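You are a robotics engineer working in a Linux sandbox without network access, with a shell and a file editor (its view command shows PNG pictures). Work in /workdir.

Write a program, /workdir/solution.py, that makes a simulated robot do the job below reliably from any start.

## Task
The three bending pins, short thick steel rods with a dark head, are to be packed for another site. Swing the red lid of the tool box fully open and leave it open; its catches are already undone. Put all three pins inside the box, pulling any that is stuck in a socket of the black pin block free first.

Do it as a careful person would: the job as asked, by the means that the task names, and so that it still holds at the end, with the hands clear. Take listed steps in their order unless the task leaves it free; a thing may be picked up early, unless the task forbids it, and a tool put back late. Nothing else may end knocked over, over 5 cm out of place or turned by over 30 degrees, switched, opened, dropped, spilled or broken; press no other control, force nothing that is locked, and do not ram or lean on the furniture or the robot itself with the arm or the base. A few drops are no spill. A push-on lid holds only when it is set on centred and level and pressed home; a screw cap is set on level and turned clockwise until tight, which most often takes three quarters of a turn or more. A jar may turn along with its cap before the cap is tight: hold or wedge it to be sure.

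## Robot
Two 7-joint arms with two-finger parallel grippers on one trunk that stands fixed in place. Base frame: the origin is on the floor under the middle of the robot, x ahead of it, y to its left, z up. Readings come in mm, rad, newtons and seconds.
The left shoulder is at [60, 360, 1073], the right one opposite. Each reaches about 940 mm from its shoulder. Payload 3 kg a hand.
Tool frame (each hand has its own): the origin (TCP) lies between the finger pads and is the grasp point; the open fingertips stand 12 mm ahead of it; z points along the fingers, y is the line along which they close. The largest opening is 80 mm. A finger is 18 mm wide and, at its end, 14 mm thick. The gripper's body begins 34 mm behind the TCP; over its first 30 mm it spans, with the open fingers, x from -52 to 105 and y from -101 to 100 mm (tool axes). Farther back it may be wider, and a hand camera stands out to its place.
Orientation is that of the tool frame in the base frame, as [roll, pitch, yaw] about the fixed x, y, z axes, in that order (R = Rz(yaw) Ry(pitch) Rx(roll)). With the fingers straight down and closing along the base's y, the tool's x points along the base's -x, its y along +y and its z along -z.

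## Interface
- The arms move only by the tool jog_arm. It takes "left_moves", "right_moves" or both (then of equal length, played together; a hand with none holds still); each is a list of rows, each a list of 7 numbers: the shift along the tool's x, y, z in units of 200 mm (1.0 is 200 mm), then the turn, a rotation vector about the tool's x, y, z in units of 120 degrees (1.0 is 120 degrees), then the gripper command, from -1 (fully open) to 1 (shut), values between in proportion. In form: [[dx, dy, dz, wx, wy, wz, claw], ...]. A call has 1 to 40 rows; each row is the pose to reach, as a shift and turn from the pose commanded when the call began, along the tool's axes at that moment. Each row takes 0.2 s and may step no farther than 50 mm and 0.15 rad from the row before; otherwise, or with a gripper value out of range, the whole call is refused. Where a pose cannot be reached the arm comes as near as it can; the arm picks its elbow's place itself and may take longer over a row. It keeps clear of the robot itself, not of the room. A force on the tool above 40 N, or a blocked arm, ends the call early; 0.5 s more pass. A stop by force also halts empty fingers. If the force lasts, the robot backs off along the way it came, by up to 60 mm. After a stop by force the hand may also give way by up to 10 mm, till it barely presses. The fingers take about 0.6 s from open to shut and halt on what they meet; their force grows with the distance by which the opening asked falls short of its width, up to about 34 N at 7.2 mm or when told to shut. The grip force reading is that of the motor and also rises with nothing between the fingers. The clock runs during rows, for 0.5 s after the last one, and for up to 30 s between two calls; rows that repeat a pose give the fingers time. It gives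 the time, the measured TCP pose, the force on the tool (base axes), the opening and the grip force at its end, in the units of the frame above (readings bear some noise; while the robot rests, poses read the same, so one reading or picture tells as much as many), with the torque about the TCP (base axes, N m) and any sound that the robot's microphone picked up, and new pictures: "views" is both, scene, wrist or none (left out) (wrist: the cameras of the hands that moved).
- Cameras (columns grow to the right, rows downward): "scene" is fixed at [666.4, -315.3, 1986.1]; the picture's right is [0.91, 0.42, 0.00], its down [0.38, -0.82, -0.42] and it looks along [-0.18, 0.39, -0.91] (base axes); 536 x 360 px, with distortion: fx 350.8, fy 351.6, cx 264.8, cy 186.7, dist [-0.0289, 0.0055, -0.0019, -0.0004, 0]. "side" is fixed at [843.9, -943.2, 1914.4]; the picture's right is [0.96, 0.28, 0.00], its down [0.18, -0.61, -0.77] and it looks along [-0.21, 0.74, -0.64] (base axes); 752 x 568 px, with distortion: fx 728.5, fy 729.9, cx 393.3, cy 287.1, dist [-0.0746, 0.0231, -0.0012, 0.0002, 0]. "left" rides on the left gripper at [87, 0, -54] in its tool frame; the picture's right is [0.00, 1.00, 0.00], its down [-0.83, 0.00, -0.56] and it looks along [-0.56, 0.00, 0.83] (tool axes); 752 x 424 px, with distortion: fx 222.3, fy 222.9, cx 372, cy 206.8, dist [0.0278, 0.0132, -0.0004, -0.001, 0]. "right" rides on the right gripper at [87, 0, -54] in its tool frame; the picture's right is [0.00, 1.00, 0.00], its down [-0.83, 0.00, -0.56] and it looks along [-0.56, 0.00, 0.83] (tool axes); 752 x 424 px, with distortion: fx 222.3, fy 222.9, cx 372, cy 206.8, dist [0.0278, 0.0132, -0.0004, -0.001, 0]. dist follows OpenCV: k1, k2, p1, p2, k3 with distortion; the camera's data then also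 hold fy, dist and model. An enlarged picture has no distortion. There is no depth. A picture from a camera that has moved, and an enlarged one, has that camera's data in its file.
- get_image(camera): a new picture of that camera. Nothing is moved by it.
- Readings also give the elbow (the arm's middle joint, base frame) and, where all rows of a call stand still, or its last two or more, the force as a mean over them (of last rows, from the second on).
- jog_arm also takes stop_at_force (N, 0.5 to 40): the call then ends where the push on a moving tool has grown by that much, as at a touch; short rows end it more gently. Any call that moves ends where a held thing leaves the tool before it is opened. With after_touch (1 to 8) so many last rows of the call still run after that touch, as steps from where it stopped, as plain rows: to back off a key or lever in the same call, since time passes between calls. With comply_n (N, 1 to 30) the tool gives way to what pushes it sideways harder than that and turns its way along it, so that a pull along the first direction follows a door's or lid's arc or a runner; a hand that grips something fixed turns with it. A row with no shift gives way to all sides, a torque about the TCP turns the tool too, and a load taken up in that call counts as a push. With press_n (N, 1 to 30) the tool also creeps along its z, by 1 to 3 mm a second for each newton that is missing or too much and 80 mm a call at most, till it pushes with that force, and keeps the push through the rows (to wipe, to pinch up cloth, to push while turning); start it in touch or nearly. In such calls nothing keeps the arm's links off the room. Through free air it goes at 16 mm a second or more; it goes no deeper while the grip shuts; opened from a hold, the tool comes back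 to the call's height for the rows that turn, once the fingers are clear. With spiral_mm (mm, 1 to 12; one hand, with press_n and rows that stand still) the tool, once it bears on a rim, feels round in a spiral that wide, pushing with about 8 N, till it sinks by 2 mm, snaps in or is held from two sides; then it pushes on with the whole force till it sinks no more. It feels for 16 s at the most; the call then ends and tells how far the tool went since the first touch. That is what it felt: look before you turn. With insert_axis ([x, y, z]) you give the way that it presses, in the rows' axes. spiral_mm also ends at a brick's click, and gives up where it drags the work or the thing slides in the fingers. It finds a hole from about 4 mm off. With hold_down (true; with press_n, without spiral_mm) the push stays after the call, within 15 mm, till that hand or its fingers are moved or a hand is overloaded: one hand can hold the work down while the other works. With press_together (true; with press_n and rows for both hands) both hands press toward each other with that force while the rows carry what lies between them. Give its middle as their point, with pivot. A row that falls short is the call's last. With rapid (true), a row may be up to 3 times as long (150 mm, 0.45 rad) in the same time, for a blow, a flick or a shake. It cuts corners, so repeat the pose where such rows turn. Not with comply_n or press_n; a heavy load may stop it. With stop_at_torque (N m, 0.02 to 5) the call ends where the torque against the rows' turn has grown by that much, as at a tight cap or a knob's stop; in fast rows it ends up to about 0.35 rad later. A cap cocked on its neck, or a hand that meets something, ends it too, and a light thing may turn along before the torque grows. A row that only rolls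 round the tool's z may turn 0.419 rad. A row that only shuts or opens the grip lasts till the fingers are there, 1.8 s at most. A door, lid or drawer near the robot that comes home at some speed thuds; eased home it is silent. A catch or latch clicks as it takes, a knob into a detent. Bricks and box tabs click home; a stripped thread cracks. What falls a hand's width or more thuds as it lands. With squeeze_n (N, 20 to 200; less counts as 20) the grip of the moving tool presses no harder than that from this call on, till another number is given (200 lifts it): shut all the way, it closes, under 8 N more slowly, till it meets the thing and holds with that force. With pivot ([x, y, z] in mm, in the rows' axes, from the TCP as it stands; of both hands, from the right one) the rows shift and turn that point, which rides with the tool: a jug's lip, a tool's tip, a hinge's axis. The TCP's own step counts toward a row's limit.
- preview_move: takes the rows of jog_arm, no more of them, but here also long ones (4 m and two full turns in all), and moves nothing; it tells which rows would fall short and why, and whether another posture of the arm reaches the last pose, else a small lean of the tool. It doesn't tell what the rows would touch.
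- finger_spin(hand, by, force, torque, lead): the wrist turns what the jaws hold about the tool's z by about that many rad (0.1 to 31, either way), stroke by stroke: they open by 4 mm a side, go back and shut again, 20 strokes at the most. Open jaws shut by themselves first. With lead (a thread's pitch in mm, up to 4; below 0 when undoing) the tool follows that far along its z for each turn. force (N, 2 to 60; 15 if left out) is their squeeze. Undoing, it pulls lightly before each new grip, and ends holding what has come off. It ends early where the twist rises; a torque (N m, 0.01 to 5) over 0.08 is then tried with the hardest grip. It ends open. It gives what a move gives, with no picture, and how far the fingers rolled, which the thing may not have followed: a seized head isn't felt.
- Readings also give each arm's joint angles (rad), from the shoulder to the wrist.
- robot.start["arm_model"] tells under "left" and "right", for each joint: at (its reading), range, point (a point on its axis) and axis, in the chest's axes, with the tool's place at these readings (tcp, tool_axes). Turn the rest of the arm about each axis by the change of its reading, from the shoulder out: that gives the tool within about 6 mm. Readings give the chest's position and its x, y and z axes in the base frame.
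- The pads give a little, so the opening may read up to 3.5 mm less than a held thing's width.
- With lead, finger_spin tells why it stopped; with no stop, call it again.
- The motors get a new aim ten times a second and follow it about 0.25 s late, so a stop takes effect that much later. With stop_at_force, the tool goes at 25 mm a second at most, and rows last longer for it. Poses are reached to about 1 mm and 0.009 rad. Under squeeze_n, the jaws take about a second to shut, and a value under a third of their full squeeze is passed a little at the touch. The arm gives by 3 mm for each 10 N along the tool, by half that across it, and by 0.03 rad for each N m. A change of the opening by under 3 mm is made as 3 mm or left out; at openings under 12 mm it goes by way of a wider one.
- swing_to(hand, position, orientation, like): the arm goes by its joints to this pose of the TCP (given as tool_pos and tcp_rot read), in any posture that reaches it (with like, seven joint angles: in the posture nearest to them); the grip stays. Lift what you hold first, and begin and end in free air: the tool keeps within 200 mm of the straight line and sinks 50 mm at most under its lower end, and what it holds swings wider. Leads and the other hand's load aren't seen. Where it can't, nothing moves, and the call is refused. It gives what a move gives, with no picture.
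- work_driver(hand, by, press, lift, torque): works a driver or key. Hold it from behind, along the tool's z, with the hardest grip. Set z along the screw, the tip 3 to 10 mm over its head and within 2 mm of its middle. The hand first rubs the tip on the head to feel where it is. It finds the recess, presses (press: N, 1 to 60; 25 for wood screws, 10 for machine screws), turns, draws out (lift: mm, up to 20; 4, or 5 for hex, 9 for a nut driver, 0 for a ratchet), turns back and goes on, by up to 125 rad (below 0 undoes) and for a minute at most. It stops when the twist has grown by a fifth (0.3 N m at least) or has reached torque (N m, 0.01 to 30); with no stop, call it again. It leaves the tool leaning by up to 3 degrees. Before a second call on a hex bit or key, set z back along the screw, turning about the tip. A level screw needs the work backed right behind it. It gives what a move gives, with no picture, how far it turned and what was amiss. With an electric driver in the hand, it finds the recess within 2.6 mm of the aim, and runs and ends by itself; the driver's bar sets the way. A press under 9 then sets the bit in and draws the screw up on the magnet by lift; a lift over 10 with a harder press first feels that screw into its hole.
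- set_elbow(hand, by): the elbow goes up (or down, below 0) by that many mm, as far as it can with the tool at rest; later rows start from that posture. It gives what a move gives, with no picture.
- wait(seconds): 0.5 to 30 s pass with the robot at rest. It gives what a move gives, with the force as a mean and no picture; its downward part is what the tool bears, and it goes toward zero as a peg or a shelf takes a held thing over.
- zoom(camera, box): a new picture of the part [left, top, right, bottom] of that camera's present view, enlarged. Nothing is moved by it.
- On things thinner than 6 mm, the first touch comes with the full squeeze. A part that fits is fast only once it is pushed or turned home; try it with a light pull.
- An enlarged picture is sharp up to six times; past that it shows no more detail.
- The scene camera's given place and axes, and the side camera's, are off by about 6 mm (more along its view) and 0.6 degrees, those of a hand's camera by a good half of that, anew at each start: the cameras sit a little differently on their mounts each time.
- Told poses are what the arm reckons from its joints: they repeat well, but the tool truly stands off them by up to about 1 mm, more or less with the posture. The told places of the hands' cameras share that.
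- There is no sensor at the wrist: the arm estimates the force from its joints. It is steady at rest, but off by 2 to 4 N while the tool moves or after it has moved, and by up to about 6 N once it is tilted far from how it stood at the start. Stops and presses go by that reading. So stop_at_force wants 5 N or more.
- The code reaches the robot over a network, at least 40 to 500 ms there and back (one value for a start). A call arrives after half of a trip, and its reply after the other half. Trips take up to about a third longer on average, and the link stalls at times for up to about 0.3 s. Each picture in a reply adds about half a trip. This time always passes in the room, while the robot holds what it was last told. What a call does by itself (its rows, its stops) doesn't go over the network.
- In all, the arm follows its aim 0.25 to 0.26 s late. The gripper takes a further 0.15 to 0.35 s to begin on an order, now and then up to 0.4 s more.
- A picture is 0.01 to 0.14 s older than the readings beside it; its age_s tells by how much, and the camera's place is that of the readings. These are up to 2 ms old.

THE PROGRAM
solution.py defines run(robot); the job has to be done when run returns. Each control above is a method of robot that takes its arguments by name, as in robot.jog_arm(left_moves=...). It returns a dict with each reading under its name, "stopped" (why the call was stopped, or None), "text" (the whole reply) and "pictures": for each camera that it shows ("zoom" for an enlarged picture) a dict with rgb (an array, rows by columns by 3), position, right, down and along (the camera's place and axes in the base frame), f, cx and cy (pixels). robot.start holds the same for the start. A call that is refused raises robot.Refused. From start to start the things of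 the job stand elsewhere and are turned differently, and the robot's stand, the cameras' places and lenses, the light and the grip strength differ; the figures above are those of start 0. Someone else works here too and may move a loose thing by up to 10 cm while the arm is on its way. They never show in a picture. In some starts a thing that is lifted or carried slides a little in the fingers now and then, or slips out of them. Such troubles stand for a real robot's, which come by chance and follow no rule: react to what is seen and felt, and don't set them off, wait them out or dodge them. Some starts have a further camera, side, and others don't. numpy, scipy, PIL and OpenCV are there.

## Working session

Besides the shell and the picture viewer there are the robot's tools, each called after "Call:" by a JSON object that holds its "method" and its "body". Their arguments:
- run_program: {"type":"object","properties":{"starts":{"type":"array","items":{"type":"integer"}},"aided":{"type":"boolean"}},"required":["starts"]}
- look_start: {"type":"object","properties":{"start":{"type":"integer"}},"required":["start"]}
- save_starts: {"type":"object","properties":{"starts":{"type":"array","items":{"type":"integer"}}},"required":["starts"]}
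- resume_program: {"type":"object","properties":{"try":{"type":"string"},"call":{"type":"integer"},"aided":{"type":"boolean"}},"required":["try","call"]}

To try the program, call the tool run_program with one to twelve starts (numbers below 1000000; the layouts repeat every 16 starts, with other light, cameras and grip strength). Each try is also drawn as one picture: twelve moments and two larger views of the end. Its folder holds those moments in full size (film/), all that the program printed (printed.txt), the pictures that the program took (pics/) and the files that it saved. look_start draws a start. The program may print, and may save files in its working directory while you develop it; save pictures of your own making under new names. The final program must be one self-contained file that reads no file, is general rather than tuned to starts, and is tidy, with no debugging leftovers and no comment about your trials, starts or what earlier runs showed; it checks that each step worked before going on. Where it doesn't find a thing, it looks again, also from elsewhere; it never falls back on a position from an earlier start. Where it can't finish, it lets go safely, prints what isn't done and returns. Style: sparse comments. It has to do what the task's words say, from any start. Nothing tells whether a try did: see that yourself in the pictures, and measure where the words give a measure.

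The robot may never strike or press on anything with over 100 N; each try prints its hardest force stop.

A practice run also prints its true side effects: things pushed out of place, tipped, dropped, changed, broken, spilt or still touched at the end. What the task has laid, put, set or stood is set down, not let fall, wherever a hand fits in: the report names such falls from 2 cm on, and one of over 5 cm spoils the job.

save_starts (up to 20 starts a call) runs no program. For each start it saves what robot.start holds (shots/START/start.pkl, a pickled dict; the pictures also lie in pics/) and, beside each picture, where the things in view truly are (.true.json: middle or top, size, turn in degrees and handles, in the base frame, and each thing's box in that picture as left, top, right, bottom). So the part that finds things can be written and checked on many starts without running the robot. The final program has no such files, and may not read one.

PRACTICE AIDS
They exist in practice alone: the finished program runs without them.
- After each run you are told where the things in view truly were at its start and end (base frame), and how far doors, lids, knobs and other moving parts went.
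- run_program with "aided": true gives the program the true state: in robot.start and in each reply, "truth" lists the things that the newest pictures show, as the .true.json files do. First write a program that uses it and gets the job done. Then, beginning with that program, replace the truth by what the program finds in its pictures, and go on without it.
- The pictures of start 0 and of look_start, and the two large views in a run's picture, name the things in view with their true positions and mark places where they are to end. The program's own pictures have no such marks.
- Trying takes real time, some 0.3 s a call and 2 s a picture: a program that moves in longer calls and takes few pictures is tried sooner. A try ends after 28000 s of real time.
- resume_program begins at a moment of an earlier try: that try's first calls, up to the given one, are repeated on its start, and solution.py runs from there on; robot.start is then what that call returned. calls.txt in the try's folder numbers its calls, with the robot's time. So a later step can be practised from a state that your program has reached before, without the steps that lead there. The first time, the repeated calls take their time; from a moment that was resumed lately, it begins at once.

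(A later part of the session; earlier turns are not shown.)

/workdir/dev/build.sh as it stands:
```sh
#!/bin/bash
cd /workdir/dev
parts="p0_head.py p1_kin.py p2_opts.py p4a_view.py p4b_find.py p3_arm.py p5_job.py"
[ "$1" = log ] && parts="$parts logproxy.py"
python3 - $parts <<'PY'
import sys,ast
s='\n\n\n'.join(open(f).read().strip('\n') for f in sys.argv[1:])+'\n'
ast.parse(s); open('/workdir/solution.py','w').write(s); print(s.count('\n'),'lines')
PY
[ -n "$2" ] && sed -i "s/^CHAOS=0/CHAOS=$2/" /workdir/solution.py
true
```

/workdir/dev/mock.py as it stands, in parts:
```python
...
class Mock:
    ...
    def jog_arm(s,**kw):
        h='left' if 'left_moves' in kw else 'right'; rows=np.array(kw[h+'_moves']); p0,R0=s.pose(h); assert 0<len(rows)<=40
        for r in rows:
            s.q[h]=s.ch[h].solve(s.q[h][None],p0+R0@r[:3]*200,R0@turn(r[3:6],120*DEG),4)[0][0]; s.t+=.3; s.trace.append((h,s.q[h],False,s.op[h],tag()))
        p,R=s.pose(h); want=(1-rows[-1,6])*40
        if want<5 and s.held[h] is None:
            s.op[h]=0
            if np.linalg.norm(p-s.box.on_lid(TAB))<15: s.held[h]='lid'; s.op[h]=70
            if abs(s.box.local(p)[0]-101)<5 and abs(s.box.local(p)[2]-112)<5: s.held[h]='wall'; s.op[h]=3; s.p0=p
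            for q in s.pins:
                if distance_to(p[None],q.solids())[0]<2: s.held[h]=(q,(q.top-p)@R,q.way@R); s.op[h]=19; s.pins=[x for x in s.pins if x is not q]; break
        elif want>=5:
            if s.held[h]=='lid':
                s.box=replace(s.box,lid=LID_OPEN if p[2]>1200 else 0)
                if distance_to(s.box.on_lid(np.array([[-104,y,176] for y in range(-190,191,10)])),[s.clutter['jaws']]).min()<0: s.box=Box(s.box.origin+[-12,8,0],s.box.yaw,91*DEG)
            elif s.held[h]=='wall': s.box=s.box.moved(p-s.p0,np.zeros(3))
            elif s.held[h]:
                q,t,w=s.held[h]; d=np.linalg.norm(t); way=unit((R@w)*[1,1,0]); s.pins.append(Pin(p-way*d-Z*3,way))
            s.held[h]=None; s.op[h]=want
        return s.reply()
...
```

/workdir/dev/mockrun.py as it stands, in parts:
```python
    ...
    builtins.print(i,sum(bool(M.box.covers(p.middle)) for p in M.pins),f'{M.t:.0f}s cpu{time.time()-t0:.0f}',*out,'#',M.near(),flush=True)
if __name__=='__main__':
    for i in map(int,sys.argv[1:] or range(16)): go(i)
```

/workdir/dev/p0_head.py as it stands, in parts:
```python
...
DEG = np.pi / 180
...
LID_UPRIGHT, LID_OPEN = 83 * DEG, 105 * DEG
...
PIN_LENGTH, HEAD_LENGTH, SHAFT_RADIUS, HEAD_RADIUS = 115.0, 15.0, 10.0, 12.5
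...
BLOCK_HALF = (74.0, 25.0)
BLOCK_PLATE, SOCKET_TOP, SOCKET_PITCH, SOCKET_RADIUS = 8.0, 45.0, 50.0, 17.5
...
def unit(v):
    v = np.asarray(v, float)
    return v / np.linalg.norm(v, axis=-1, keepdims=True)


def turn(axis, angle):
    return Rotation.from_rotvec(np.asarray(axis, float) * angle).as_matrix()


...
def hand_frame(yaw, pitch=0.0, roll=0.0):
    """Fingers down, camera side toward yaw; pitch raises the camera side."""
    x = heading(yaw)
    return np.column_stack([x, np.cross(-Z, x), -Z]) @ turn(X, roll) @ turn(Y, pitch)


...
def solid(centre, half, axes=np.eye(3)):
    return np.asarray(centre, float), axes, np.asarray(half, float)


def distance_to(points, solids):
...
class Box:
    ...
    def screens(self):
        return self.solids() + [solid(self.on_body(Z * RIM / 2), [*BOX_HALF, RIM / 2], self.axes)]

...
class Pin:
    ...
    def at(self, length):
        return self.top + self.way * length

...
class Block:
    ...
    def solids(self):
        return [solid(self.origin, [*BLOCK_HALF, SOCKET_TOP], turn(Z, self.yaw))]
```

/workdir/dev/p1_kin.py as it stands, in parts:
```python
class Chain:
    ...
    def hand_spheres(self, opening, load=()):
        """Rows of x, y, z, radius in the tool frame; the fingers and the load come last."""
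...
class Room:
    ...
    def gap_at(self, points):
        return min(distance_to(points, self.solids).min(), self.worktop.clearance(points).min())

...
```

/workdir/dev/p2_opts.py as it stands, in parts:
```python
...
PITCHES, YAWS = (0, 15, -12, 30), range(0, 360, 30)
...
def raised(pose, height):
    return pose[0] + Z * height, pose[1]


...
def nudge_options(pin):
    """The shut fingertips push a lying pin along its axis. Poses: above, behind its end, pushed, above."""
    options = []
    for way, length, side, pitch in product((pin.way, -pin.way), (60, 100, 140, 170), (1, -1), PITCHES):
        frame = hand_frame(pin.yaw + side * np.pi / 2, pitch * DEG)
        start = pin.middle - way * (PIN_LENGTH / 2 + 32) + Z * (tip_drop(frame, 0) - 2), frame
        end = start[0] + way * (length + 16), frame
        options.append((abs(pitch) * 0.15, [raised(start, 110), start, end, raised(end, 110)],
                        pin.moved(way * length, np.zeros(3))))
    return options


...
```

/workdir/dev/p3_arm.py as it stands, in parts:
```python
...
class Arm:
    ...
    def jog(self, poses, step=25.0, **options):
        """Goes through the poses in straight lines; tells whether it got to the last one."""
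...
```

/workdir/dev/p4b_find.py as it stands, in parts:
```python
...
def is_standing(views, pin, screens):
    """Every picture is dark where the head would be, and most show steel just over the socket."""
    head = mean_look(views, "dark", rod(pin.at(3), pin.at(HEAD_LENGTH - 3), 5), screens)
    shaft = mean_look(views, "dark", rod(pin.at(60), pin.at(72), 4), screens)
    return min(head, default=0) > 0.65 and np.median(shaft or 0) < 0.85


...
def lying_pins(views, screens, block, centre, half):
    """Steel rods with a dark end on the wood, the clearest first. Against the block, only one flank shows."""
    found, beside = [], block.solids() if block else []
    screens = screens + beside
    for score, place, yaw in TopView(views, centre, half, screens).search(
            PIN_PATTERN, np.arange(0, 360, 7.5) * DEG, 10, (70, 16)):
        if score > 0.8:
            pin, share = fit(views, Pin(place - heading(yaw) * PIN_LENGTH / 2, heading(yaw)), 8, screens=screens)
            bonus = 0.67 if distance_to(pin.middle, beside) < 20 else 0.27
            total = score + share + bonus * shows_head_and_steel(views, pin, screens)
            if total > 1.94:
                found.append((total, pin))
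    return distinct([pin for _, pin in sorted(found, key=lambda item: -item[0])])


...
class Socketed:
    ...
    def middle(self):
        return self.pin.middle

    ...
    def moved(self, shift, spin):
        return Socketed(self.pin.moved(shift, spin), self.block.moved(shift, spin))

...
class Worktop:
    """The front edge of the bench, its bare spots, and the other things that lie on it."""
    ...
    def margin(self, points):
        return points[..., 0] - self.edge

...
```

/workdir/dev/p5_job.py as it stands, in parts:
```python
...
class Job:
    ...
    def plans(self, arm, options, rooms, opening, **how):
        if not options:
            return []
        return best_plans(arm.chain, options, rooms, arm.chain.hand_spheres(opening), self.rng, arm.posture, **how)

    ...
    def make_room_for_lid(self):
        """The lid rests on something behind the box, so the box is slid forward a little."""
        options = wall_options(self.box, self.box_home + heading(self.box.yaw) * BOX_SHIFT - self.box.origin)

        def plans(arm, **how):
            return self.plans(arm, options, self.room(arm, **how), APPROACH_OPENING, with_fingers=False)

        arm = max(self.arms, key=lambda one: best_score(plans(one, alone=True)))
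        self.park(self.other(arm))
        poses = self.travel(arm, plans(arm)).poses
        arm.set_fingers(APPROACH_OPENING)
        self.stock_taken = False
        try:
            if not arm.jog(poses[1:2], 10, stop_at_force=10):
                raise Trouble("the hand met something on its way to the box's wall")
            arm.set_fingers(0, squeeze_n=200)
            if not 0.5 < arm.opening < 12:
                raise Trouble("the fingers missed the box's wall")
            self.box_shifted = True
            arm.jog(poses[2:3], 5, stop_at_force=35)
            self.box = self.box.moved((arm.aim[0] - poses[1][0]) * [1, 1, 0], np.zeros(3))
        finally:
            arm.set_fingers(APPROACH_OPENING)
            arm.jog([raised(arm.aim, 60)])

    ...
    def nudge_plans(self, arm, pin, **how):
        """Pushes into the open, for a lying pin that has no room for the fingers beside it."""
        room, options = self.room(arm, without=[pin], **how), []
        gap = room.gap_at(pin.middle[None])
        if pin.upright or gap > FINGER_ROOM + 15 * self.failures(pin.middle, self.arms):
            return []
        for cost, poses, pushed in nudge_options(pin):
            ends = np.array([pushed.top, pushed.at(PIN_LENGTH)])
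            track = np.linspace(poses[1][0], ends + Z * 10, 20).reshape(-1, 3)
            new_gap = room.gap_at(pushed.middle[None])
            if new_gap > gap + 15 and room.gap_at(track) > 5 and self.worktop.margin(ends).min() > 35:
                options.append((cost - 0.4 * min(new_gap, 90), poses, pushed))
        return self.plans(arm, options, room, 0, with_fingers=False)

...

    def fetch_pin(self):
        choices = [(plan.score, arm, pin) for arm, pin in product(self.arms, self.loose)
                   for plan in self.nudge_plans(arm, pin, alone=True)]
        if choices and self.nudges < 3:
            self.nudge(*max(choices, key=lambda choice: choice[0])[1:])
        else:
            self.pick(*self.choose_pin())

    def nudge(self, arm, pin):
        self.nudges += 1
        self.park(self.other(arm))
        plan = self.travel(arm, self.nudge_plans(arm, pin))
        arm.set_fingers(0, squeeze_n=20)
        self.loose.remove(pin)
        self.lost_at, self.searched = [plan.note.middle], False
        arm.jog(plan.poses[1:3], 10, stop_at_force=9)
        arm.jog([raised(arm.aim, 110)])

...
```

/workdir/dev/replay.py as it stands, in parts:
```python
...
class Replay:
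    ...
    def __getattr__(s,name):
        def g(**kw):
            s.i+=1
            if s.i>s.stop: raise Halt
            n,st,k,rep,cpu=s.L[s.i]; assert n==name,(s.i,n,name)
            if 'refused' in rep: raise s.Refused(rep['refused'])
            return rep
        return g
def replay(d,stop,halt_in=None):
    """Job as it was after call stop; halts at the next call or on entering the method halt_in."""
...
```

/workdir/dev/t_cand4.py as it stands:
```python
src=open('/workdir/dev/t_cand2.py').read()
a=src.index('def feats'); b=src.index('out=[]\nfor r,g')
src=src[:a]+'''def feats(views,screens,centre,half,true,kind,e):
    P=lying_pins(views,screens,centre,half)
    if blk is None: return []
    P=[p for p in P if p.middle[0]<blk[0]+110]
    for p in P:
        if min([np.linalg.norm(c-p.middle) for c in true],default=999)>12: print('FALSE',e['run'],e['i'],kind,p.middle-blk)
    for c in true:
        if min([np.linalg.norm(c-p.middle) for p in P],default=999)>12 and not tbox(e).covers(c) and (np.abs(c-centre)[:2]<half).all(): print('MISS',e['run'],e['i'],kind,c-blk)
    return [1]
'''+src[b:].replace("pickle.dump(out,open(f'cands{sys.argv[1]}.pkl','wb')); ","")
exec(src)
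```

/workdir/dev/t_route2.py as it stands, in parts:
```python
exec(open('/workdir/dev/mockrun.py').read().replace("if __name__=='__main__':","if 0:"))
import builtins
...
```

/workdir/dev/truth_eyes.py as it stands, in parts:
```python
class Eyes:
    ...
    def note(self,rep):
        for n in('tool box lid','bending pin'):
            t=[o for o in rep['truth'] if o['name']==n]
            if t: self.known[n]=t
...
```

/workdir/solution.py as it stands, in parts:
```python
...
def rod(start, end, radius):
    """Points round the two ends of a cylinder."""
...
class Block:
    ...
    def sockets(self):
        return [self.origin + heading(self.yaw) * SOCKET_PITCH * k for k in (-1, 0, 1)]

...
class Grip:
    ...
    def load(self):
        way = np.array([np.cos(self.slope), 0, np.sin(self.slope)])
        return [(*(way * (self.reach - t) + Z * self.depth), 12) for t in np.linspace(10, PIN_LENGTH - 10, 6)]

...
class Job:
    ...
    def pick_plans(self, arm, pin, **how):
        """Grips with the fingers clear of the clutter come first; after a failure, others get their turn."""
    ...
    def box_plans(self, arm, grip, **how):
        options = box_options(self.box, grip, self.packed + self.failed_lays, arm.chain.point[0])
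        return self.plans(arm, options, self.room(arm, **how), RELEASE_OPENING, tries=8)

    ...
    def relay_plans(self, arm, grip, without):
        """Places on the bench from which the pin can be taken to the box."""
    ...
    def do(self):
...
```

```bash
cd /workdir/dev; python3 - <<'E'
def sub(f,a,b):
    s=open(f).read(); assert s.count(a)==1,(f,a,s.count(a)); open(f,'w').write(s.replace(a,b))
sub('p2_opts.py','''    for way, length, side, pitch in product((pin.way, -pin.way), (60, 100, 140, 170), (1, -1), PITCHES):
        frame = hand_frame(pin.yaw + side * np.pi / 2, pitch * DEG)
''','''    for way, length, yaw, pitch in product((pin.way, -pin.way), (60, 100, 140, 170), YAWS, PITCHES):
        frame = hand_frame(pin.yaw + yaw * DEG, pitch * DEG)
''')
sub('p2_opts.py','''        options.append((abs(pitch) * 0.15, [raised(start, 110), start, end, raised(end, 110)],
                        pin.moved(way * length, np.zeros(3))))''','''        options.append((abs(pitch) * 0.15 + abs(yaw % 180 - 90) * 0.2, [raised(start, 60), start, end, raised(end, 60)],
                        pin.moved(way * length, np.zeros(3))))''')
sub('p5_job.py','arm.jog([raised(arm.aim, 110)])','arm.jog([raised(arm.aim, 60)])')
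E
cat > t_p1.py <<'E'
from replay import *
import sys
job,G=replay('025_start1107',int(sys.argv[1]),'fetch_pin')
exec(open("p2_opts.py").read(),G)
globals().update({k:v for k,v in G.items() if not k.startswith('__')})
print(job.loose)
pin=[p for p in job.loose if not p.upright][0]
room=job.room(job.arms[0],without=[pin]); print(room.gap_at(pin.middle[None]))
for cost,poses,pushed in nudge_options(pin)[::48]:
    ends = np.array([pushed.top, pushed.at(PIN_LENGTH)])
    track = np.linspace(poses[1][0], ends + Z * 10, 20).reshape(-1, 3)
    print(pushed.middle,room.gap_at(pushed.middle[None]),room.gap_at(track),job.worktop.margin(ends).min())
for arm in job.arms:
    t=time.time()
    for p in job.nudge_plans(arm,pin,alone=True)[:3]:
        print(arm.side,round(p.score),round(p.gap),p.note.middle,p.poses[1][0],p.poses[1][1][:,2],p.poses[1][1][:,0],time.time()-t)
E
python3 t_p1.py 48 2>&1 | tail -16
```

```text
[Pin(top=array([710.31, -88.26, 911.  ]), way=array([ 0.03, -1.  ,  0.  ]))]
11.865488757657168
[ 714.32 -205.69  911.  ] 9.183737748224697 9.485353935422715 324.36025697019693
[ 715.69 -245.67  911.  ] 41.63049487899505 9.422876898191035 325.7243684933479
[ 717.05 -285.64  911.  ] 60.0 3.0 327.08848001649903
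[ 718.07 -315.63  911.  ] 30.0 0.0 328.11156365886234
[710.23 -85.76 911.  ] 14.604866543974438 9.224233670617782 320.2679224007437
[708.86 -45.78 911.  ] 19.665968084680806 9.365205786900049 318.9038108775927
[707.5   -5.81 911.  ] 53.94756619165682 6.797634100910546 317.5396993544416
[706.48  24.18 911.  ] 33.779888565460794 2.2674575345558647 316.5166157120783
right 32 9 [707.5   -5.81 911.  ] [ 715.33 -235.17  922.61] [ 0.1   0.18 -0.98] [-0.46 -0.86 -0.21] 0.344653844833374
right 32 9 [707.5   -5.81 911.  ] [ 715.33 -235.17  922.61] [ 0.1   0.18 -0.98] [-0.46 -0.86 -0.21] 0.3449976444244385
right 32 9 [707.5   -5.81 911.  ] [ 715.33 -235.17  922.61] [ 0.1   0.18 -0.98] [-0.46 -0.86 -0.21] 0.34514331817626953
```

```bash
cd /workdir/dev; python3 - <<'E'
def sub(f,a,b):
    s=open(f).read(); assert s.count(a)==1,(f,a,s.count(a)); open(f,'w').write(s.replace(a,b))
sub('p0_head.py','''        return [solid(self.origin, [*BLOCK_HALF, SOCKET_TOP], turn(Z, self.yaw))]''','''        halves = [*BLOCK_HALF, BLOCK_PLATE], [SOCKET_PITCH + SOCKET_RADIUS, SOCKET_RADIUS, SOCKET_TOP]
        return [solid(self.origin, half, turn(Z, self.yaw)) for half in halves]''')
sub('p5_job.py','''            new_gap = room.gap_at(pushed.middle[None])
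''','''            new_gap = room.gap_at(np.linspace(pushed.middle, pushed.middle + Z * 200, 5))
''')
sub('p5_job.py','''        return self.plans(arm, options, room, 0, with_fingers=False)''','''        return self.plans(arm, options, room, 0, tries=6)''')
E
sed -i 's/^exec(open("p2_opts.py").read(),G)/for f in ("p0_head","p2_opts","p5_job"): exec(open(f+".py").read(),G)\njob.__class__=G["Job"]; job.block.__class__=G["Block"]/' t_p1.py; python3 t_p1.py 48 2>&1 | tail -6
```

```text
[ 717.05 -285.64  911.  ] 60.0 3.0 327.08848001649903
[ 718.07 -315.63  911.  ] 30.0 0.0 328.11156365886234
[710.23 -85.76 911.  ] 14.90979968904022 15.940090552131716 320.2679224007437
[708.86 -45.78 911.  ] 19.893473822027264 16.0220809956443 318.9038108775927
[707.5   -5.81 911.  ] 54.030916131444535 6.797634100910546 317.5396993544416
[706.48  24.18 911.  ] 33.779888565460794 2.2674575345558647 316.5166157120783
```

```bash
cd /workdir/dev; cat >> t_p1.py <<'E'
arm=job.arms[0]; room=job.room(arm,without=[pin],alone=True)
O=[o for o in nudge_options(pin) if -260<o[2].middle[1]<-230]
hand=arm.chain.hand_spheres(0)
for o in O:
    g=[ (distance_to(p+hand[0][:,:3]@R.T,room.solids)-hand[0][:,3]) for p,R in o[1]]
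    if min(x.min() for x in g)>-8: print(o[0],o[1][1][1][:,0],[(x.min().round(),int(x.argmin())) for x in g],hand[1])
print(room.gap_at(np.linspace(O[0][2].middle,O[0][2].middle+Z*200,5)))
E
python3 t_p1.py 48 2>&1 | tail -12 | cut -c1-200
```

```text
[ 715.69 -245.67  911.  ] 41.73844874776773 16.05585902524254 325.7243684933479
[ 717.05 -285.64  911.  ] 60.0 3.0 327.08848001649903
[ 718.07 -315.63  911.  ] 30.0 0.0 328.11156365886234
[710.23 -85.76 911.  ] 14.90979968904022 15.940090552131716 320.2679224007437
[708.86 -45.78 911.  ] 19.893473822027264 16.0220809956443 318.9038108775927
[707.5   -5.81 911.  ] 54.030916131444535 6.797634100910546 317.5396993544416
[706.48  24.18 911.  ] 33.779888565460794 2.2674575345558647 316.5166157120783
19.8 [ 0.03 -0.98 -0.21] [(np.float64(7.0), 19), (np.float64(-2.0), 26), (np.float64(-8.0), 26), (np.float64(28.0), 24)] 24
7.8 [ 0.86 -0.46 -0.21] [(np.float64(-2.0), 11), (np.float64(5.0), 11), (np.float64(-5.0), 26), (np.float64(29.0), 24)] 24
8.25 [-0.85  0.45  0.26] [(np.float64(-1.0), 20), (np.float64(3.0), 18), (np.float64(-6.0), 29), (np.float64(30.0), 27)] 24
13.8 [-0.46 -0.86 -0.21] [(np.float64(8.0), 19), (np.float64(1.0), 26), (np.float64(-4.0), 26), (np.float64(28.0), 24)] 24
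41.73844874776773
```

```bash
cd /workdir/dev; sed -i "s/025_start1107/022_start1133/; /^arm=job.arms\[0\]; room/,\$d" t_p1.py; python3 t_p1.py 50 2>&1 | tail -4 | cut -c1-160
python3 - <<'E'
s=open('t_cand4.py').read()
s=s.replace("P=lying_pins(views,screens,centre,half)","P=lying_pins(views,screens[:-1] if blk is not None else screens,Block(np.array([*blk[:2],900.]),np.pi/2) if blk is not None else None,centre,half)")
open('t_cand4.py','w').write(s)
E
(python3 t_cand4.py 0 > /tmp/c0b.txt 2>&1 & python3 t_cand4.py 1 > /tmp/c1b.txt 2>&1; wait); diff <(cat /tmp/c0a.txt /tmp/c1a.txt) <(cat /tmp/c0b.txt /tmp/c1b.txt) | cut -c1-90 | tail; python3 mockrun.py 0 5 13 2>&1 | tail -3
```

```text
[ 685.18 -275.29  911.  ] 84.95881355103778 21.0 180.24108958123918
right 64 14 [ 685.18 -275.29  911.  ] [ 441.76 -365.22  921.  ] [ 0.  0. -1.] [-0.35  0.94  0.  ] 0.30420780181884766
right 64 14 [ 685.18 -275.29  911.  ] [ 441.76 -365.22  921.  ] [ 0.  0. -1.] [-0.35  0.94  0.  ] 0.3045778274536133
right 63 14 [ 685.18 -275.29  911.  ] [ 441.76 -365.22  921.  ] [ 0.  0. -1.] [-0.35  0.94  0.  ] 0.304715633392334
4a5
> FALSE 018_start1054 86 s3 [-24.27  17.   -54.  ]
7a9
> FALSE 018_start1054 89 s4 [-25.45  17.   -54.  ]
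11a14
> FALSE 018_start1054 91 s5 [-25.73  15.28 -54.  ]
0 3 216s cpu16 lidr[40 60 -1]g14 |r(0,64)g14 box(-76)g12 |r(65,87)g14 box(-6)g12 Trouble: the fingers did not close on the pin alone Not done: only 2 of the 3 pins are in the box # dish12@fetch_pin edge167(0.00) top216
5 3 187s cpu16 lidl[30  0  1]g14 |l(65,87)g14 box(-76)g10 |r(65,87)g14 box(-20)g10 |r(0,64)g14 box(28)g12 # dish19@fetch_pin edge153(0.00) top229
13 3 236s cpu22 lidl[30 45  1]g14 |r(65,87)g14 box(58)g12 |r(0,64)g14 box(-4)g12 |r(55,87)g14 relay(540,-210)g14 |l(0,64)g14 box(-52)g12 # dish12@fetch_pin edge59(0.00) top436
```

```bash
cd /workdir/dev; sed -i 's/bonus = 0.67 if distance_to(pin.middle, beside) < 20 else 0.27/bonus = 0.67 if 8 < distance_to(pin.middle, beside) < 20 else 0.27/' p4b_find.py; sed -i 's/s.op\[h\]=19;/s.op[h]=19+6*(np.linalg.norm(q.top-p)<15);/' mock.py
(python3 t_cand4.py 0 > /tmp/c0b.txt 2>&1 & python3 t_cand4.py 1 > /tmp/c1b.txt 2>&1; wait); diff <(cat /tmp/c0a.txt /tmp/c1a.txt) <(cat /tmp/c0b.txt /tmp/c1b.txt) | cut -c1-90 | tail; python3 mockrun.py 0 2>&1 | tail -3; ./build.sh log 2
```

```text
0 3 197s cpu14 lidr[40 60 -1]g14 |r(0,64)g14 box(-76)g12 |r(65,87)g14 box(-6)g12 |r(70,106)g5 box(60)g8 # dish12@fetch_pin edge167(0.00) top261
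1666 lines
```

Call:
{"method": "run_program", "body": {"starts": [1136,1137,1138,1139,1140,1142,1145,1147], "aided": true}}

```text
start 1136: the program ran to its end; ended at 292 s after 135 calls; force stops 0; side effects: pin was dropped, not set down; pin was dropped, not set down; bending pin was let fall 14 cm into its place; bending pin was let fall 12 cm into its place; picture: runs/026_start1136/film.png
truly, at the start (base frame, mm): tool box lid middle [643.0, 109.0, 1067.0], turned to -0.0 degrees (shut 0.0, open 105.0); bending pin middle [798.0, -130.0, 965.0], turned 0.0 degrees; tool box middle [643.0, 110.0, 963.0], turned 0.0 degrees; bending pin middle [798.0, -30.0, 965.0], turned 0.0 degrees; bending pin middle [620.0, -217.0, 910.0], turned 0.0 degrees; left tool box catch middle [532.0, -23.0, 986.0], turned to 90.0 degrees (shut 0.0, open 90.0)
truly, at the end (base frame, mm): tool box lid middle [641.0, 289.0, 1118.0], turned to 105.0 degrees (shut 0.0, open 105.0); bending pin middle [611.0, -15.0, 911.0], turned -92.0 degrees; tool box middle [642.0, 111.0, 963.0], turned 1.0 degrees; bending pin middle [786.0, -27.0, 990.0], turned 2.0 degrees; bending pin middle [568.0, 132.0, 915.0], turned 0.0 degrees
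truly, parts that move: tool box lid turns from 0 (shut) to 105 (open) degrees: -0 at the start, -0 to 105 on the way, 105 at the end; left tool box catch turns from 0 (shut) to 90 (open) degrees: 90 at the start, 90 to 90 on the way, 90 at the end; right tool box catch turns from 0 (shut) to 90 (open) degrees: 90 at the start, 90 to 90 on the way, 90 at the end; vice jaw slides from 0 (shut) to 80 (open) mm: -0 at the start, -0 to -0 on the way, -0 at the end; anti-spatter spray bottle trigger turns from 0 (shut) to 20 (open) degrees: -0 at the start, -0 to -0 on the way, -0 at the end; vice screw bar turns from 0 (shut) to 200 (open) degrees: -0 at the start, -0 to -0 on the way, -0 at the end
chaos drop at [ 671.  -40. 1120.]
Trouble: the pin slipped out of the fingers
chaos drop at [ 793.   -5. 1155.]
Trouble: the pin slipped out of the fingers
Trouble: no pin can be taken to the box
Trouble: no pin can be taken to the box
Trouble: no pin can be taken to the box
Trouble: no pin can be taken to the box
Trouble: no pin can be taken to the box
Trouble: no pin can be taken to the box
Trouble: no pin can be taken to the box
Trouble: no pin can be taken to the box
Trouble: no pin can be taken to the box
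Trouble: no pin can be taken to the box
Trouble: no pin can be taken to the box
Trouble: no pin can be taken to the box
Trouble: no pin can be taken to the box
Trouble: no pin can be taken to the box
Not done: only 1 of the 3 pins are in the box

start 1137: the program ran to its end; ended at 190 s after 83 calls; force stops 0; side effects: pin was dropped, not set down; bending pin was let fall 12 cm into its place; picture: runs/026_start1137/film.png
truly, at the start (base frame, mm): tool box lid middle [472.0, 111.0, 1067.0], turned to -0.0 degrees (shut 0.0, open 105.0); bending pin middle [698.0, -180.0, 965.0], turned 0.0 degrees; tool box middle [473.0, 111.0, 963.0], turned -91.0 degrees; bending pin middle [698.0, -80.0, 965.0], turned 0.0 degrees; bending pin middle [520.0, -267.0, 910.0], turned 0.0 degrees
truly, at the end (base frame, mm): tool box lid middle [651.0, 105.0, 1118.0], turned to 105.0 degrees (shut 0.0, open 105.0); bending pin middle [525.0, -114.0, 911.0], turned 86.0 degrees; tool box middle [474.0, 111.0, 963.0], turned -92.0 degrees; bending pin middle [698.0, -80.0, 965.0], turned 0.0 degrees; bending pin middle [448.0, 36.0, 915.0], turned 88.0 degrees; vice jaw middle [358.0, 510.0, 970.0], slid to -0.0 (shut 0.0, open 80.0); vice screw bar middle [283.0, 510.0, 946.0], turned to -0.0 degrees (shut 0.0, open 200.0)
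truly, parts that move: tool box lid turns from 0 (shut) to 105 (open) degrees: -0 at the start, -0 to 105 on the way, 105 at the end; right tool box catch turns from 0 (shut) to 90 (open) degrees: 90 at the start, 90 to 90 on the way, 90 at the end; left tool box catch turns from 0 (shut) to 90 (open) degrees: 90 at the start, 90 to 90 on the way, 90 at the end; vice jaw slides from 0 (shut) to 80 (open) mm: -0 at the start, -0 to -0 on the way, -0 at the end; vice screw bar turns from 0 (shut) to 200 (open) degrees: -0 at the start, -0 to -0 on the way, -0 at the end; left workbench drawer slides from 0 (shut) to 415 (open) mm: 0 at the start, 0 to 0 on the way, 0 at the end; anti-spatter spray bottle trigger turns from 0 (shut) to 20 (open) degrees: -0 at the start, -0 to -0 on the way, -0 at the end
chaos drop at [ 456. -120. 1124.]
Trouble: the pin slipped out of the fingers
Trouble: no pin can be taken to the box
Trouble: no pin can be taken to the box
Trouble: no pin can be taken to the box
Trouble: no pin can be taken to the box
Trouble: no pin can be taken to the box
Trouble: no pin can be taken to the box
Trouble: no pin can be taken to the box
Trouble: no pin can be taken to the box
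Trouble: no pin can be taken to the box
Trouble: no pin can be taken to the box
Trouble: no pin can be taken to the box
Trouble: no pin can be taken to the box
Trouble: no pin can be taken to the box
Trouble: no pin can be taken to the box
Trouble: no pin can be taken to the box
Not done: only 1 of the 3 pins are in the box

start 1138: the program ran to its end; ended at 323 s after 150 calls; force stops 0; side effects: none; picture: runs/026_start1138/film.png
truly, at the start (base frame, mm): tool box lid middle [511.0, 193.0, 1067.0], turned to -0.0 degrees (shut 0.0, open 105.0); bending pin middle [698.0, -180.0, 965.0], turned 0.0 degrees; tool box middle [513.0, 193.0, 963.0], turned -110.0 degrees; bending pin middle [698.0, -80.0, 965.0], turned 0.0 degrees; bending pin middle [520.0, -267.0, 910.0], turned 0.0 degrees
truly, at the end (base frame, mm): tool box lid middle [679.0, 131.0, 1118.0], turned to 105.0 degrees (shut 0.0, open 105.0); bending pin middle [490.0, 120.0, 915.0], turned 70.0 degrees; tool box middle [512.0, 192.0, 963.0], turned -110.0 degrees; bending pin middle [486.0, 173.0, 914.0], turned 68.0 degrees; bending pin middle [526.0, 211.0, 915.0], turned -112.0 degrees; vice jaw middle [358.0, 510.0, 970.0], slid to -0.0 (shut 0.0, open 80.0); vice screw bar middle [283.0, 510.0, 946.0], turned to -0.0 degrees (shut 0.0, open 200.0); left tool box catch middle [427.0, 342.0, 986.0], turned to 90.0 degrees (shut 0.0, open 90.0)
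truly, parts that move: tool box lid turns from 0 (shut) to 105 (open) degrees: -0 at the start, -0 to 105 on the way, 105 at the end; right tool box catch turns from 0 (shut) to 90 (open) degrees: 90 at the start, 90 to 90 on the way, 90 at the end; left tool box catch turns from 0 (shut) to 90 (open) degrees: 90 at the start, 90 to 90 on the way, 90 at the end; vice jaw slides from 0 (shut) to 80 (open) mm: -0 at the start, -0 to -0 on the way, -0 at the end; vice screw bar turns from 0 (shut) to 200 (open) degrees: -0 at the start, -0 to -0 on the way, -0 at the end; left workbench drawer slides from 0 (shut) to 415 (open) mm: 0 at the start, 0 to 0 on the way, 0 at the end; anti-spatter spray bottle trigger turns from 0 (shut) to 20 (open) degrees: -0 at the start, -0 to -0 on the way, -0 at the end; right workbench drawer slides from 0 (shut) to 415 (open) mm: 0 at the start, 0 to 0 on the way, 0 at the end
chaos drop at [ 449.    7. 1124.]
Trouble: the pin slipped out of the fingers
chaos drop at [ 585. -163. 1050.]
Trouble: the pin slipped out of the fingers
Done: the lid is open and the pins are in the box

start 1139: the program ran to its end; ended at 363 s after 163 calls; force stops 0; side effects: pin was dropped, not set down; bending pin was let fall 22 cm into its place; picture: runs/026_start1139/film.png
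truly, at the start (base frame, mm): tool box lid middle [559.0, 191.0, 1067.0], turned to -0.0 degrees (shut 0.0, open 105.0); bending pin middle [748.0, -180.0, 965.0], turned 0.0 degrees; tool box middle [559.0, 190.0, 963.0], turned 171.0 degrees; bending pin middle [748.0, -80.0, 965.0], turned 0.0 degrees; bending pin middle [570.0, -267.0, 910.0], turned 0.0 degrees
truly, at the end (base frame, mm): tool box lid middle [530.0, 13.0, 1118.0], turned to 105.0 degrees (shut 0.0, open 105.0); bending pin middle [477.0, 221.0, 915.0], turned 170.0 degrees; tool box middle [558.0, 189.0, 963.0], turned 171.0 degrees; bending pin middle [540.0, 209.0, 914.0], turned -9.0 degrees; bending pin middle [614.0, 144.0, 915.0], turned 148.0 degrees; vice jaw middle [408.0, 510.0, 970.0], slid to -0.0 (shut 0.0, open 80.0); vice screw bar middle [333.0, 510.0, 946.0], turned to -0.0 degrees (shut 0.0, open 200.0)
truly, parts that move: tool box lid turns from 0 (shut) to 105 (open) degrees: -0 at the start, -0 to 105 on the way, 105 at the end; right tool box catch turns from 0 (shut) to 90 (open) degrees: 90 at the start, 90 to 90 on the way, 90 at the end; left tool box catch turns from 0 (shut) to 90 (open) degrees: 90 at the start, 90 to 90 on the way, 90 at the end; vice jaw slides from 0 (shut) to 80 (open) mm: -0 at the start, -0 to -0 on the way, -0 at the end; vice screw bar turns from 0 (shut) to 200 (open) degrees: -0 at the start, -0 to -0 on the way, -0 at the end; anti-spatter spray bottle trigger turns from 0 (shut) to 20 (open) degrees: -0 at the start, -0 to -0 on the way, -0 at the end
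chaos drop at [ 565.  206. 1147.]
Trouble: the pin slipped out of the fingers
chaos drop at [ 595. -210. 1056.]
Trouble: the pin slipped out of the fingers
Done: the lid is open and the pins are in the box

start 1140: the program ran to its end; ended at 814 s after 367 calls; force stops 0; side effects: pin was dropped, not set down; bending pin was let fall 5 cm into its place; picture: runs/026_start1140/film.png
truly, at the start (base frame, mm): tool box lid middle [522.0, 226.0, 1067.0], turned to -0.0 degrees (shut 0.0, open 105.0); bending pin middle [698.0, -130.0, 965.0], turned 0.0 degrees; tool box middle [521.0, 226.0, 963.0], turned 66.0 degrees; bending pin middle [698.0, -30.0, 965.0], turned 0.0 degrees; bending pin middle [520.0, -217.0, 910.0], turned 0.0 degrees
truly, at the end (base frame, mm): tool box lid middle [360.0, 301.0, 1118.0], turned to 105.0 degrees (shut 0.0, open 105.0); bending pin middle [665.0, -44.0, 936.0], turned -110.0 degrees; tool box middle [522.0, 228.0, 963.0], turned 66.0 degrees; bending pin middle [487.0, 156.0, 915.0], turned -113.0 degrees; bending pin middle [517.0, 198.0, 914.0], turned 68.0 degrees; vice jaw middle [358.0, 560.0, 970.0], slid to -0.0 (shut 0.0, open 80.0); vice screw bar middle [283.0, 560.0, 946.0], turned to -0.0 degrees (shut 0.0, open 200.0)
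truly, parts that move: tool box lid turns from 0 (shut) to 105 (open) degrees: -0 at the start, -0 to 105 on the way, 105 at the end; left tool box catch turns from 0 (shut) to 90 (open) degrees: 90 at the start, 90 to 90 on the way, 90 at the end; right tool box catch turns from 0 (shut) to 90 (open) degrees: 90 at the start, 90 to 90 on the way, 90 at the end; vice jaw slides from 0 (shut) to 80 (open) mm: -0 at the start, -0 to -0 on the way, -0 at the end; vice screw bar turns from 0 (shut) to 200 (open) degrees: -0 at the start, -0 to -0 on the way, -0 at the end; anti-spatter spray bottle trigger turns from 0 (shut) to 20 (open) degrees: -0 at the start, -0 to -0 on the way, -0 at the end; parts scale tare button slides from 0 (shut) to 2 (open) mm: -0 at the start, -0 to -0 on the way, -0 at the end
chaos drop at [ 645.  -39. 1050.]
Trouble: the pin slipped out of the fingers
Trouble: the pin slipped out of the fingers
Trouble: the pin slipped out of the fingers
chaos drop at [ 552. -104. 1002.]
Trouble: the pin slipped out of the fingers
Not done: only 2 of the 3 pins are in the box

start 1142: the program ran to its end; ended at 297 s after 129 calls; force stops 0; side effects: pin was dropped, not set down; pin was dropped, not set down; bending pin was let fall 33 cm into its place; bending pin was let fall 22 cm into its place; picture: runs/026_start1142/film.png
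truly, at the start (base frame, mm): tool box lid middle [560.0, 180.0, 1067.0], turned to -0.0 degrees (shut 0.0, open 105.0); bending pin middle [748.0, -230.0, 965.0], turned 0.0 degrees; tool box middle [560.0, 179.0, 963.0], turned 157.0 degrees; bending pin middle [748.0, -130.0, 965.0], turned 0.0 degrees; bending pin middle [570.0, -317.0, 910.0], turned 0.0 degrees
truly, at the end (base frame, mm): tool box lid middle [492.0, 15.0, 1118.0], turned to 105.0 degrees (shut 0.0, open 105.0); bending pin middle [641.0, 48.0, 915.0], turned -113.0 degrees; tool box middle [560.0, 179.0, 963.0], turned 157.0 degrees; bending pin middle [748.0, -130.0, 965.0], turned 0.0 degrees; bending pin middle [540.0, 175.0, 915.0], turned -47.0 degrees; vice jaw middle [408.0, 460.0, 970.0], slid to -0.0 (shut 0.0, open 80.0); vice screw bar middle [333.0, 460.0, 946.0], turned to -0.0 degrees (shut 0.0, open 200.0)
truly, parts that move: tool box lid turns from 0 (shut) to 105 (open) degrees: -0 at the start, -0 to 105 on the way, 105 at the end; right tool box catch turns from 0 (shut) to 90 (open) degrees: 90 at the start, 90 to 90 on the way, 90 at the end; left tool box catch turns from 0 (shut) to 90 (open) degrees: 90 at the start, 90 to 90 on the way, 90 at the end; vice jaw slides from 0 (shut) to 80 (open) mm: -0 at the start, -0 to -0 on the way, -0 at the end; anti-spatter spray bottle trigger turns from 0 (shut) to 20 (open) degrees: -0 at the start, -0 to -0 on the way, -0 at the end; vice screw bar turns from 0 (shut) to 200 (open) degrees: -0 at the start, -0 to -0 on the way, -0 at the end
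chaos drop at [ 544.  165. 1151.]
Trouble: the pin slipped out of the fingers
chaos drop at [ 597.  123. 1254.]
Trouble: the pin slipped out of the fingers
Not done: only 1 of the 3 pins are in the box

start 1145: the program ran to its end; ended at 489 s after 199 calls; force stops 0; side effects: none; picture: runs/026_start1145/film.png
truly, at the start (base frame, mm): tool box lid middle [556.0, 110.0, 1067.0], turned to -0.0 degrees (shut 0.0, open 105.0); bending pin middle [698.0, -230.0, 965.0], turned 0.0 degrees; tool box middle [557.0, 110.0, 963.0], turned -88.0 degrees; bending pin middle [698.0, -130.0, 965.0], turned 0.0 degrees; bending pin middle [520.0, -317.0, 910.0], turned 0.0 degrees
truly, at the end (base frame, mm): tool box lid middle [735.0, 119.0, 1118.0], turned to 105.0 degrees (shut 0.0, open 105.0); bending pin middle [566.0, 136.0, 915.0], turned -89.0 degrees; tool box middle [557.0, 112.0, 963.0], turned -88.0 degrees; bending pin middle [560.0, 30.0, 915.0], turned 92.0 degrees; bending pin middle [536.0, 184.0, 914.0], turned 91.0 degrees; vice jaw middle [358.0, 460.0, 970.0], slid to -0.0 (shut 0.0, open 80.0); vice screw bar middle [283.0, 460.0, 946.0], turned to -0.0 degrees (shut 0.0, open 200.0)
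truly, parts that move: tool box lid turns from 0 (shut) to 105 (open) degrees: -0 at the start, -0 to 105 on the way, 105 at the end; right tool box catch turns from 0 (shut) to 90 (open) degrees: 90 at the start, 90 to 90 on the way, 90 at the end; left tool box catch turns from 0 (shut) to 90 (open) degrees: 90 at the start, 90 to 90 on the way, 90 at the end; vice jaw slides from 0 (shut) to 80 (open) mm: -0 at the start, -0 to -0 on the way, -0 at the end; vice screw bar turns from 0 (shut) to 200 (open) degrees: -0 at the start, -0 to -0 on the way, -0 at the end; anti-spatter spray bottle trigger turns from 0 (shut) to 20 (open) degrees: -0 at the start, -0 to -0 on the way, -0 at the end
chaos drop at [ 570.  -97. 1123.]
Trouble: the pin slipped out of the fingers
chaos drop at [ 566. -122. 1055.]
Trouble: the pin slipped out of the fingers
Trouble: the pin slipped out of the fingers
Trouble: the pin slipped out of the fingers
Done: the lid is open and the pins are in the box

start 1147: the program ran to its end; ended at 267 s after 105 calls; force stops 0; side effects: pin was dropped, not set down; pin was dropped, not set down; bending pin was let fall 20 cm into its place; bending pin was let fall 18 cm into its place; picture: runs/026_start1147/film.png
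truly, at the start (base frame, mm): tool box lid middle [508.0, 107.0, 1067.0], turned to -0.0 degrees (shut 0.0, open 105.0); bending pin middle [748.0, -230.0, 965.0], turned 0.0 degrees; tool box middle [509.0, 107.0, 963.0], turned -88.0 degrees; bending pin middle [748.0, -130.0, 965.0], turned 0.0 degrees; bending pin middle [570.0, -317.0, 910.0], turned 0.0 degrees; left tool box catch middle [374.0, 215.0, 986.0], turned to 90.0 degrees (shut 0.0, open 90.0); right tool box catch middle [381.0, -9.0, 986.0], turned to 90.0 degrees (shut 0.0, open 90.0)
truly, at the end (base frame, mm): tool box lid middle [687.0, 114.0, 1118.0], turned to 105.0 degrees (shut 0.0, open 105.0); bending pin middle [522.0, 65.0, 915.0], turned 93.0 degrees; tool box middle [510.0, 109.0, 963.0], turned -88.0 degrees; bending pin middle [507.0, 110.0, 915.0], turned 91.0 degrees; bending pin middle [487.0, 35.0, 915.0], turned 81.0 degrees; vice jaw middle [408.0, 460.0, 970.0], slid to -0.0 (shut 0.0, open 80.0); vice screw bar middle [333.0, 460.0, 946.0], turned to -0.0 degrees (shut 0.0, open 200.0)
truly, parts that move: tool box lid turns from 0 (shut) to 105 (open) degrees: -0 at the start, -0 to 105 on the way, 105 at the end; left tool box catch turns from 0 (shut) to 90 (open) degrees: 90 at the start, 90 to 90 on the way, 90 at the end; right tool box catch turns from 0 (shut) to 90 (open) degrees: 90 at the start, 90 to 90 on the way, 90 at the end; vice jaw slides from 0 (shut) to 80 (open) mm: -0 at the start, -0 to -0 on the way, -0 at the end; vice screw bar turns from 0 (shut) to 200 (open) degrees: -0 at the start, -0 to -0 on the way, -0 at the end; left workbench drawer slides from 0 (shut) to 415 (open) mm: 0 at the start, 0 to 0 on the way, 0 at the end; anti-spatter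 spray bottle trigger turns from 0 (shut) to 20 (open) degrees: -0 at the start, -0 to -0 on the way, -0 at the end; right workbench drawer slides from 0 (shut) to 415 (open) mm: 0 at the start, 0 to 0 on the way, 0 at the end
chaos drop at [ 485.   40. 1103.]
Trouble: the pin slipped out of the fingers
chaos drop at [ 498.   87. 1134.]
Trouble: the pin slipped out of the fingers
Done: the lid is open and the pins are in the box
```

```bash
cd /workdir/dev; cat > t_p3.py <<'E'
from replay import *
import sys
d=sys.argv[1]
L=pickle.load(open(f'/workdir/runs/{d}/log.pkl','rb'))['log']
import types
m=types.ModuleType('sol'); sys.modules['sol']=m; G=m.__dict__
exec(open(f'/workdir/runs/{d}/solution.py').read(),G)
R=Replay(d,len(L)-1); job=G['Job'](R); G['print']=lambda *a:None
f=G['Job'].pins_seen
def h(self,views):
    r=f(self,views)
    pins=[G['Pin'](s+G['Z']*123,-G['Z']) for s in self.block.sockets()]; sc=self.box.screens(); ml=G['mean_look']; rod=G['rod']
    print(R.i,len(views),'packed',len(self.packed),[p.middle.round().astype(int).tolist() for p in r])
    if len(views) in (2,4,7,10):
      for p in pins[::2]: print('     ',p.top.round(),np.array(ml(views,'dark',rod(p.at(3),p.at(12),5),sc)),np.array(ml(views,'dark',rod(p.at(60),p.at(72),4),sc)))
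    return r
G['Job'].pins_seen=h
n=[0]; c=G['Job'].choose_pin
def ch(self):
    try: return c(self)
    except G['Trouble']:
        for arm in self.arms:
            for pin in self.loose:
                P=self.pick_plans(arm,pin,alone=True); print(arm.side,pin.middle.round(),len(P),[ (len(self.box_plans(arm,p.note,alone=True)),len(self.relay_plans(arm,p.note,[pin]))) for p in P[:1]])
        raise Halt
G['Job'].choose_pin=ch
try: job.do()
except Halt: pass
E
python3 t_p3.py 026_start1142 > /tmp/a.txt 2>&1 & python3 t_p3.py 026_start1137 > /tmp/b.txt 2>&1; wait; cut -c1-170 /tmp/a.txt /tmp/b.txt
```

```text
11 2 packed 0 [[747, -231, 966], [747, -131, 966], [568, -318, 911]]
      [ 747. -231. 1023.] [0.99 0.99] [0.24 0.31]
      [ 747. -131. 1023.] [0.99 0.99] [0.34 0.25]
Traceback (most recent call last):
  File "/workdir/dev/t_p3.py", line 27, in <module>
    try: job.do()
         ~~~~~~^^
  File "<string>", line 1605, in do
  File "<string>", line 1597, in attempt
  File "<string>", line 1576, in next_step
  File "<string>", line 1540, in lay
  File "<string>", line 1198, in travel
  File "<string>", line 1119, in swing
  File "/workdir/dev/replay.py", line 18, in g
    n,st,k,rep,cpu=s.L[s.i]; assert n==name,(s.i,n,name)
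                                    ^^^^^^^
AssertionError: (48, 'jog_arm', 'swing_to')
10 2 packed 0 [[697, -180, 966], [697, -80, 966], [519, -266, 911]]
      [ 697. -180. 1023.] [0.99 1.  ] [0.22 0.53]
      [ 697.  -80. 1023.] [1.   0.98] [0.55 0.7 ]
Traceback (most recent call last):
  File "/workdir/dev/t_p3.py", line 27, in <module>
    try: job.do()
         ~~~~~~^^
  File "<string>", line 1605, in do
  File "<string>", line 1597, in attempt
  File "<string>", line 1576, in next_step
  File "<string>", line 1540, in lay
  File "<string>", line 1198, in travel
  File "<string>", line 1119, in swing
  File "/workdir/dev/replay.py", line 18, in g
    n,st,k,rep,cpu=s.L[s.i]; assert n==name,(s.i,n,name)
                                    ^^^^^^^
AssertionError: (64, 'jog_arm', 'swing_to')
```

```bash
cd /workdir/dev; python3 - <<'E'
s=open('replay.py').read()
s=s.replace("""            return rep
""","""            if name=='swing_to' and s.i+2<len(s.L) and s.L[s.i+1][0]=='jog_arm' and s.L[s.i+1][1].endswith('swing/g/g'[:7]) : s.i+=2; rep=s.L[s.i][3]
            return rep
""")
s=s.replace("s.L[s.i+1][1].endswith('swing/g/g'[:7]) ","s.L[s.i+1][1].endswith('swing/g')")
open('replay.py','w').write(s)
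E
python3 t_p3.py 026_start1142 > /tmp/a.txt 2>&1 & python3 t_p3.py 026_start1137 > /tmp/b.txt 2>&1; wait; cut -c1-170 /tmp/a.txt /tmp/b.txt
```

```text
11 2 packed 0 [[747, -231, 966], [747, -131, 966], [568, -318, 911]]
      [ 747. -231. 1023.] [0.99 0.99] [0.24 0.31]
      [ 747. -131. 1023.] [0.99 0.99] [0.34 0.25]
102 2 packed 1 []
      [ 747. -231. 1023.] [] []
      [ 747. -131. 1023.] [0.] [0.]
106 3 packed 1 []
112 4 packed 1 []
      [ 747. -231. 1023.] [0.] [0.68]
      [ 747. -131. 1023.] [0.   0.75 0.99] [0.   0.34]
114 5 packed 1 []
117 6 packed 1 []
120 7 packed 1 []
      [ 747. -231. 1023.] [0.   0.   0.06 0.  ] [0.68 0.55 1.   0.44]
      [ 747. -131. 1023.] [0.   0.75 0.99 1.   0.98 0.87] [0.   0.34 0.33 0.39 0.17]
122 8 packed 1 []
126 9 packed 1 []
128 10 packed 1 []
      [ 747. -231. 1023.] [0.   0.   0.06 0.  ] [0.68 0.55 1.   0.44 0.49]
      [ 747. -131. 1023.] [0.   0.75 0.99 1.   0.98 0.87 1.  ] [0.   0.34 0.33 0.39 0.17 0.33]
10 2 packed 0 [[697, -180, 966], [697, -80, 966], [519, -266, 911]]
      [ 697. -180. 1023.] [0.99 1.  ] [0.22 0.53]
      [ 697.  -80. 1023.] [1.   0.98] [0.55 0.7 ]
81 2 packed 1 [[697, -80, 966], [524, -113, 911]]
      [ 697. -180. 1023.] [0.   0.01] [0.53 0.85]
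      [ 697.  -80. 1023.] [1.] [0.57]
right [697. -80. 966.] 0 []
right [ 524. -113.  911.] 0 []
left [697. -80. 966.] 0 []
left [ 524. -113.  911.] 0 []
```

```bash
cd /workdir/dev; python3 - <<'E'
def sub(f,a,b):
    s=open(f).read(); assert s.count(a)==1,(f,a,s.count(a)); open(f,'w').write(s.replace(a,b))
sub('p4b_find.py','''    """Every picture is dark where the head would be, and most show steel just over the socket."""''','''    """Nearly every picture is dark where the head would be, and most show steel just over the socket."""''')
sub('p4b_find.py','min(head, default=0) > 0.65','np.quantile(head or 0, 0.3) > 0.65')
E
cat > t_m1.py <<'E'
exec(open('/workdir/dev/mockrun.py').read().split("if __name__")[0])
import builtins
for i in map(int,sys.argv[1:]):
    M=Mock(i); job=Job(M); job.block=M.block; job.worktop=Worktop(); b=replace(M.box,lid=LID_OPEN)
    pin=max([p for p in M.pins if p.upright],key=lambda p:p.top[1]); job.loose=[pin]
    row=[]
    for d in (0,3,6,10,15):
        job.box=b.moved(unit((pin.middle-b.origin)*[1,1,0])*d,np.zeros(3))
        P=[(a.side[0],job.pick_plans(a,pin,alone=True)) for a in job.arms]
        row.append(' '.join(f"{h}{max(p.gap for p in Q):.0f}({Q[0].note.reach:.0f})" if Q else h+'-' for h,Q in P))
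    builtins.print(i,' | '.join(row),flush=True)
E
python3 t_m1.py 0 1 2 3 4 5 6 7 > /tmp/a.txt & python3 t_m1.py 8 9 10 11 12 13 14 15 > /tmp/b.txt; wait; cat /tmp/a.txt /tmp/b.txt
```

```text
0 r5(106) l5(106) | r4(106) l4(106) | r3(106) l3(106) | r2(106) l2(106) | r2(106) l1(106)
1 r6(87) l- | r4(87) l- | r2(87) l- | r- l- | r- l-
2 r14(87) l- | r14(87) l- | r14(87) l- | r14(87) l- | r14(87) l-
3 r14(87) l- | r14(87) l- | r14(87) l- | r14(87) l- | r14(87) l-
4 r14(87) l14(87) | r14(87) l14(87) | r14(87) l14(87) | r14(87) l14(87) | r14(87) l14(87)
5 r14(87) l14(87) | r14(87) l14(87) | r14(87) l14(87) | r14(87) l14(87) | r14(87) l14(87)
6 r14(87) l- | r14(87) l- | r14(87) l- | r14(87) l- | r14(87) l-
7 r14(87) l14(87) | r14(87) l14(87) | r14(87) l14(87) | r14(87) l14(87) | r14(87) l14(87)
8 r14(87) l- | r14(87) l- | r14(87) l- | r14(87) l- | r14(87) l-
9 r14(87) l10(106) | r14(87) l8(106) | r14(87) l6(106) | r14(87) l3(106) | r14(87) l-
10 r14(87) l9(87) | r14(87) l- | r14(87) l- | r14(87) l3(87) | r14(87) l9(87)
11 r14(87) l- | r14(87) l- | r14(87) l- | r14(87) l- | r14(87) l-
12 r14(87) l14(87) | r14(87) l14(87) | r14(87) l14(87) | r14(87) l14(87) | r14(87) l14(87)
13 r14(87) l- | r14(87) l- | r14(87) l- | r14(87) l- | r10(87) l-
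14 r14(87) l14(87) | r14(87) l14(87) | r14(87) l14(87) | r14(87) l14(87) | r14(87) l14(87)
15 r14(87) l- | r14(87) l- | r14(87) l- | r14(87) l- | r10(87) l-
```

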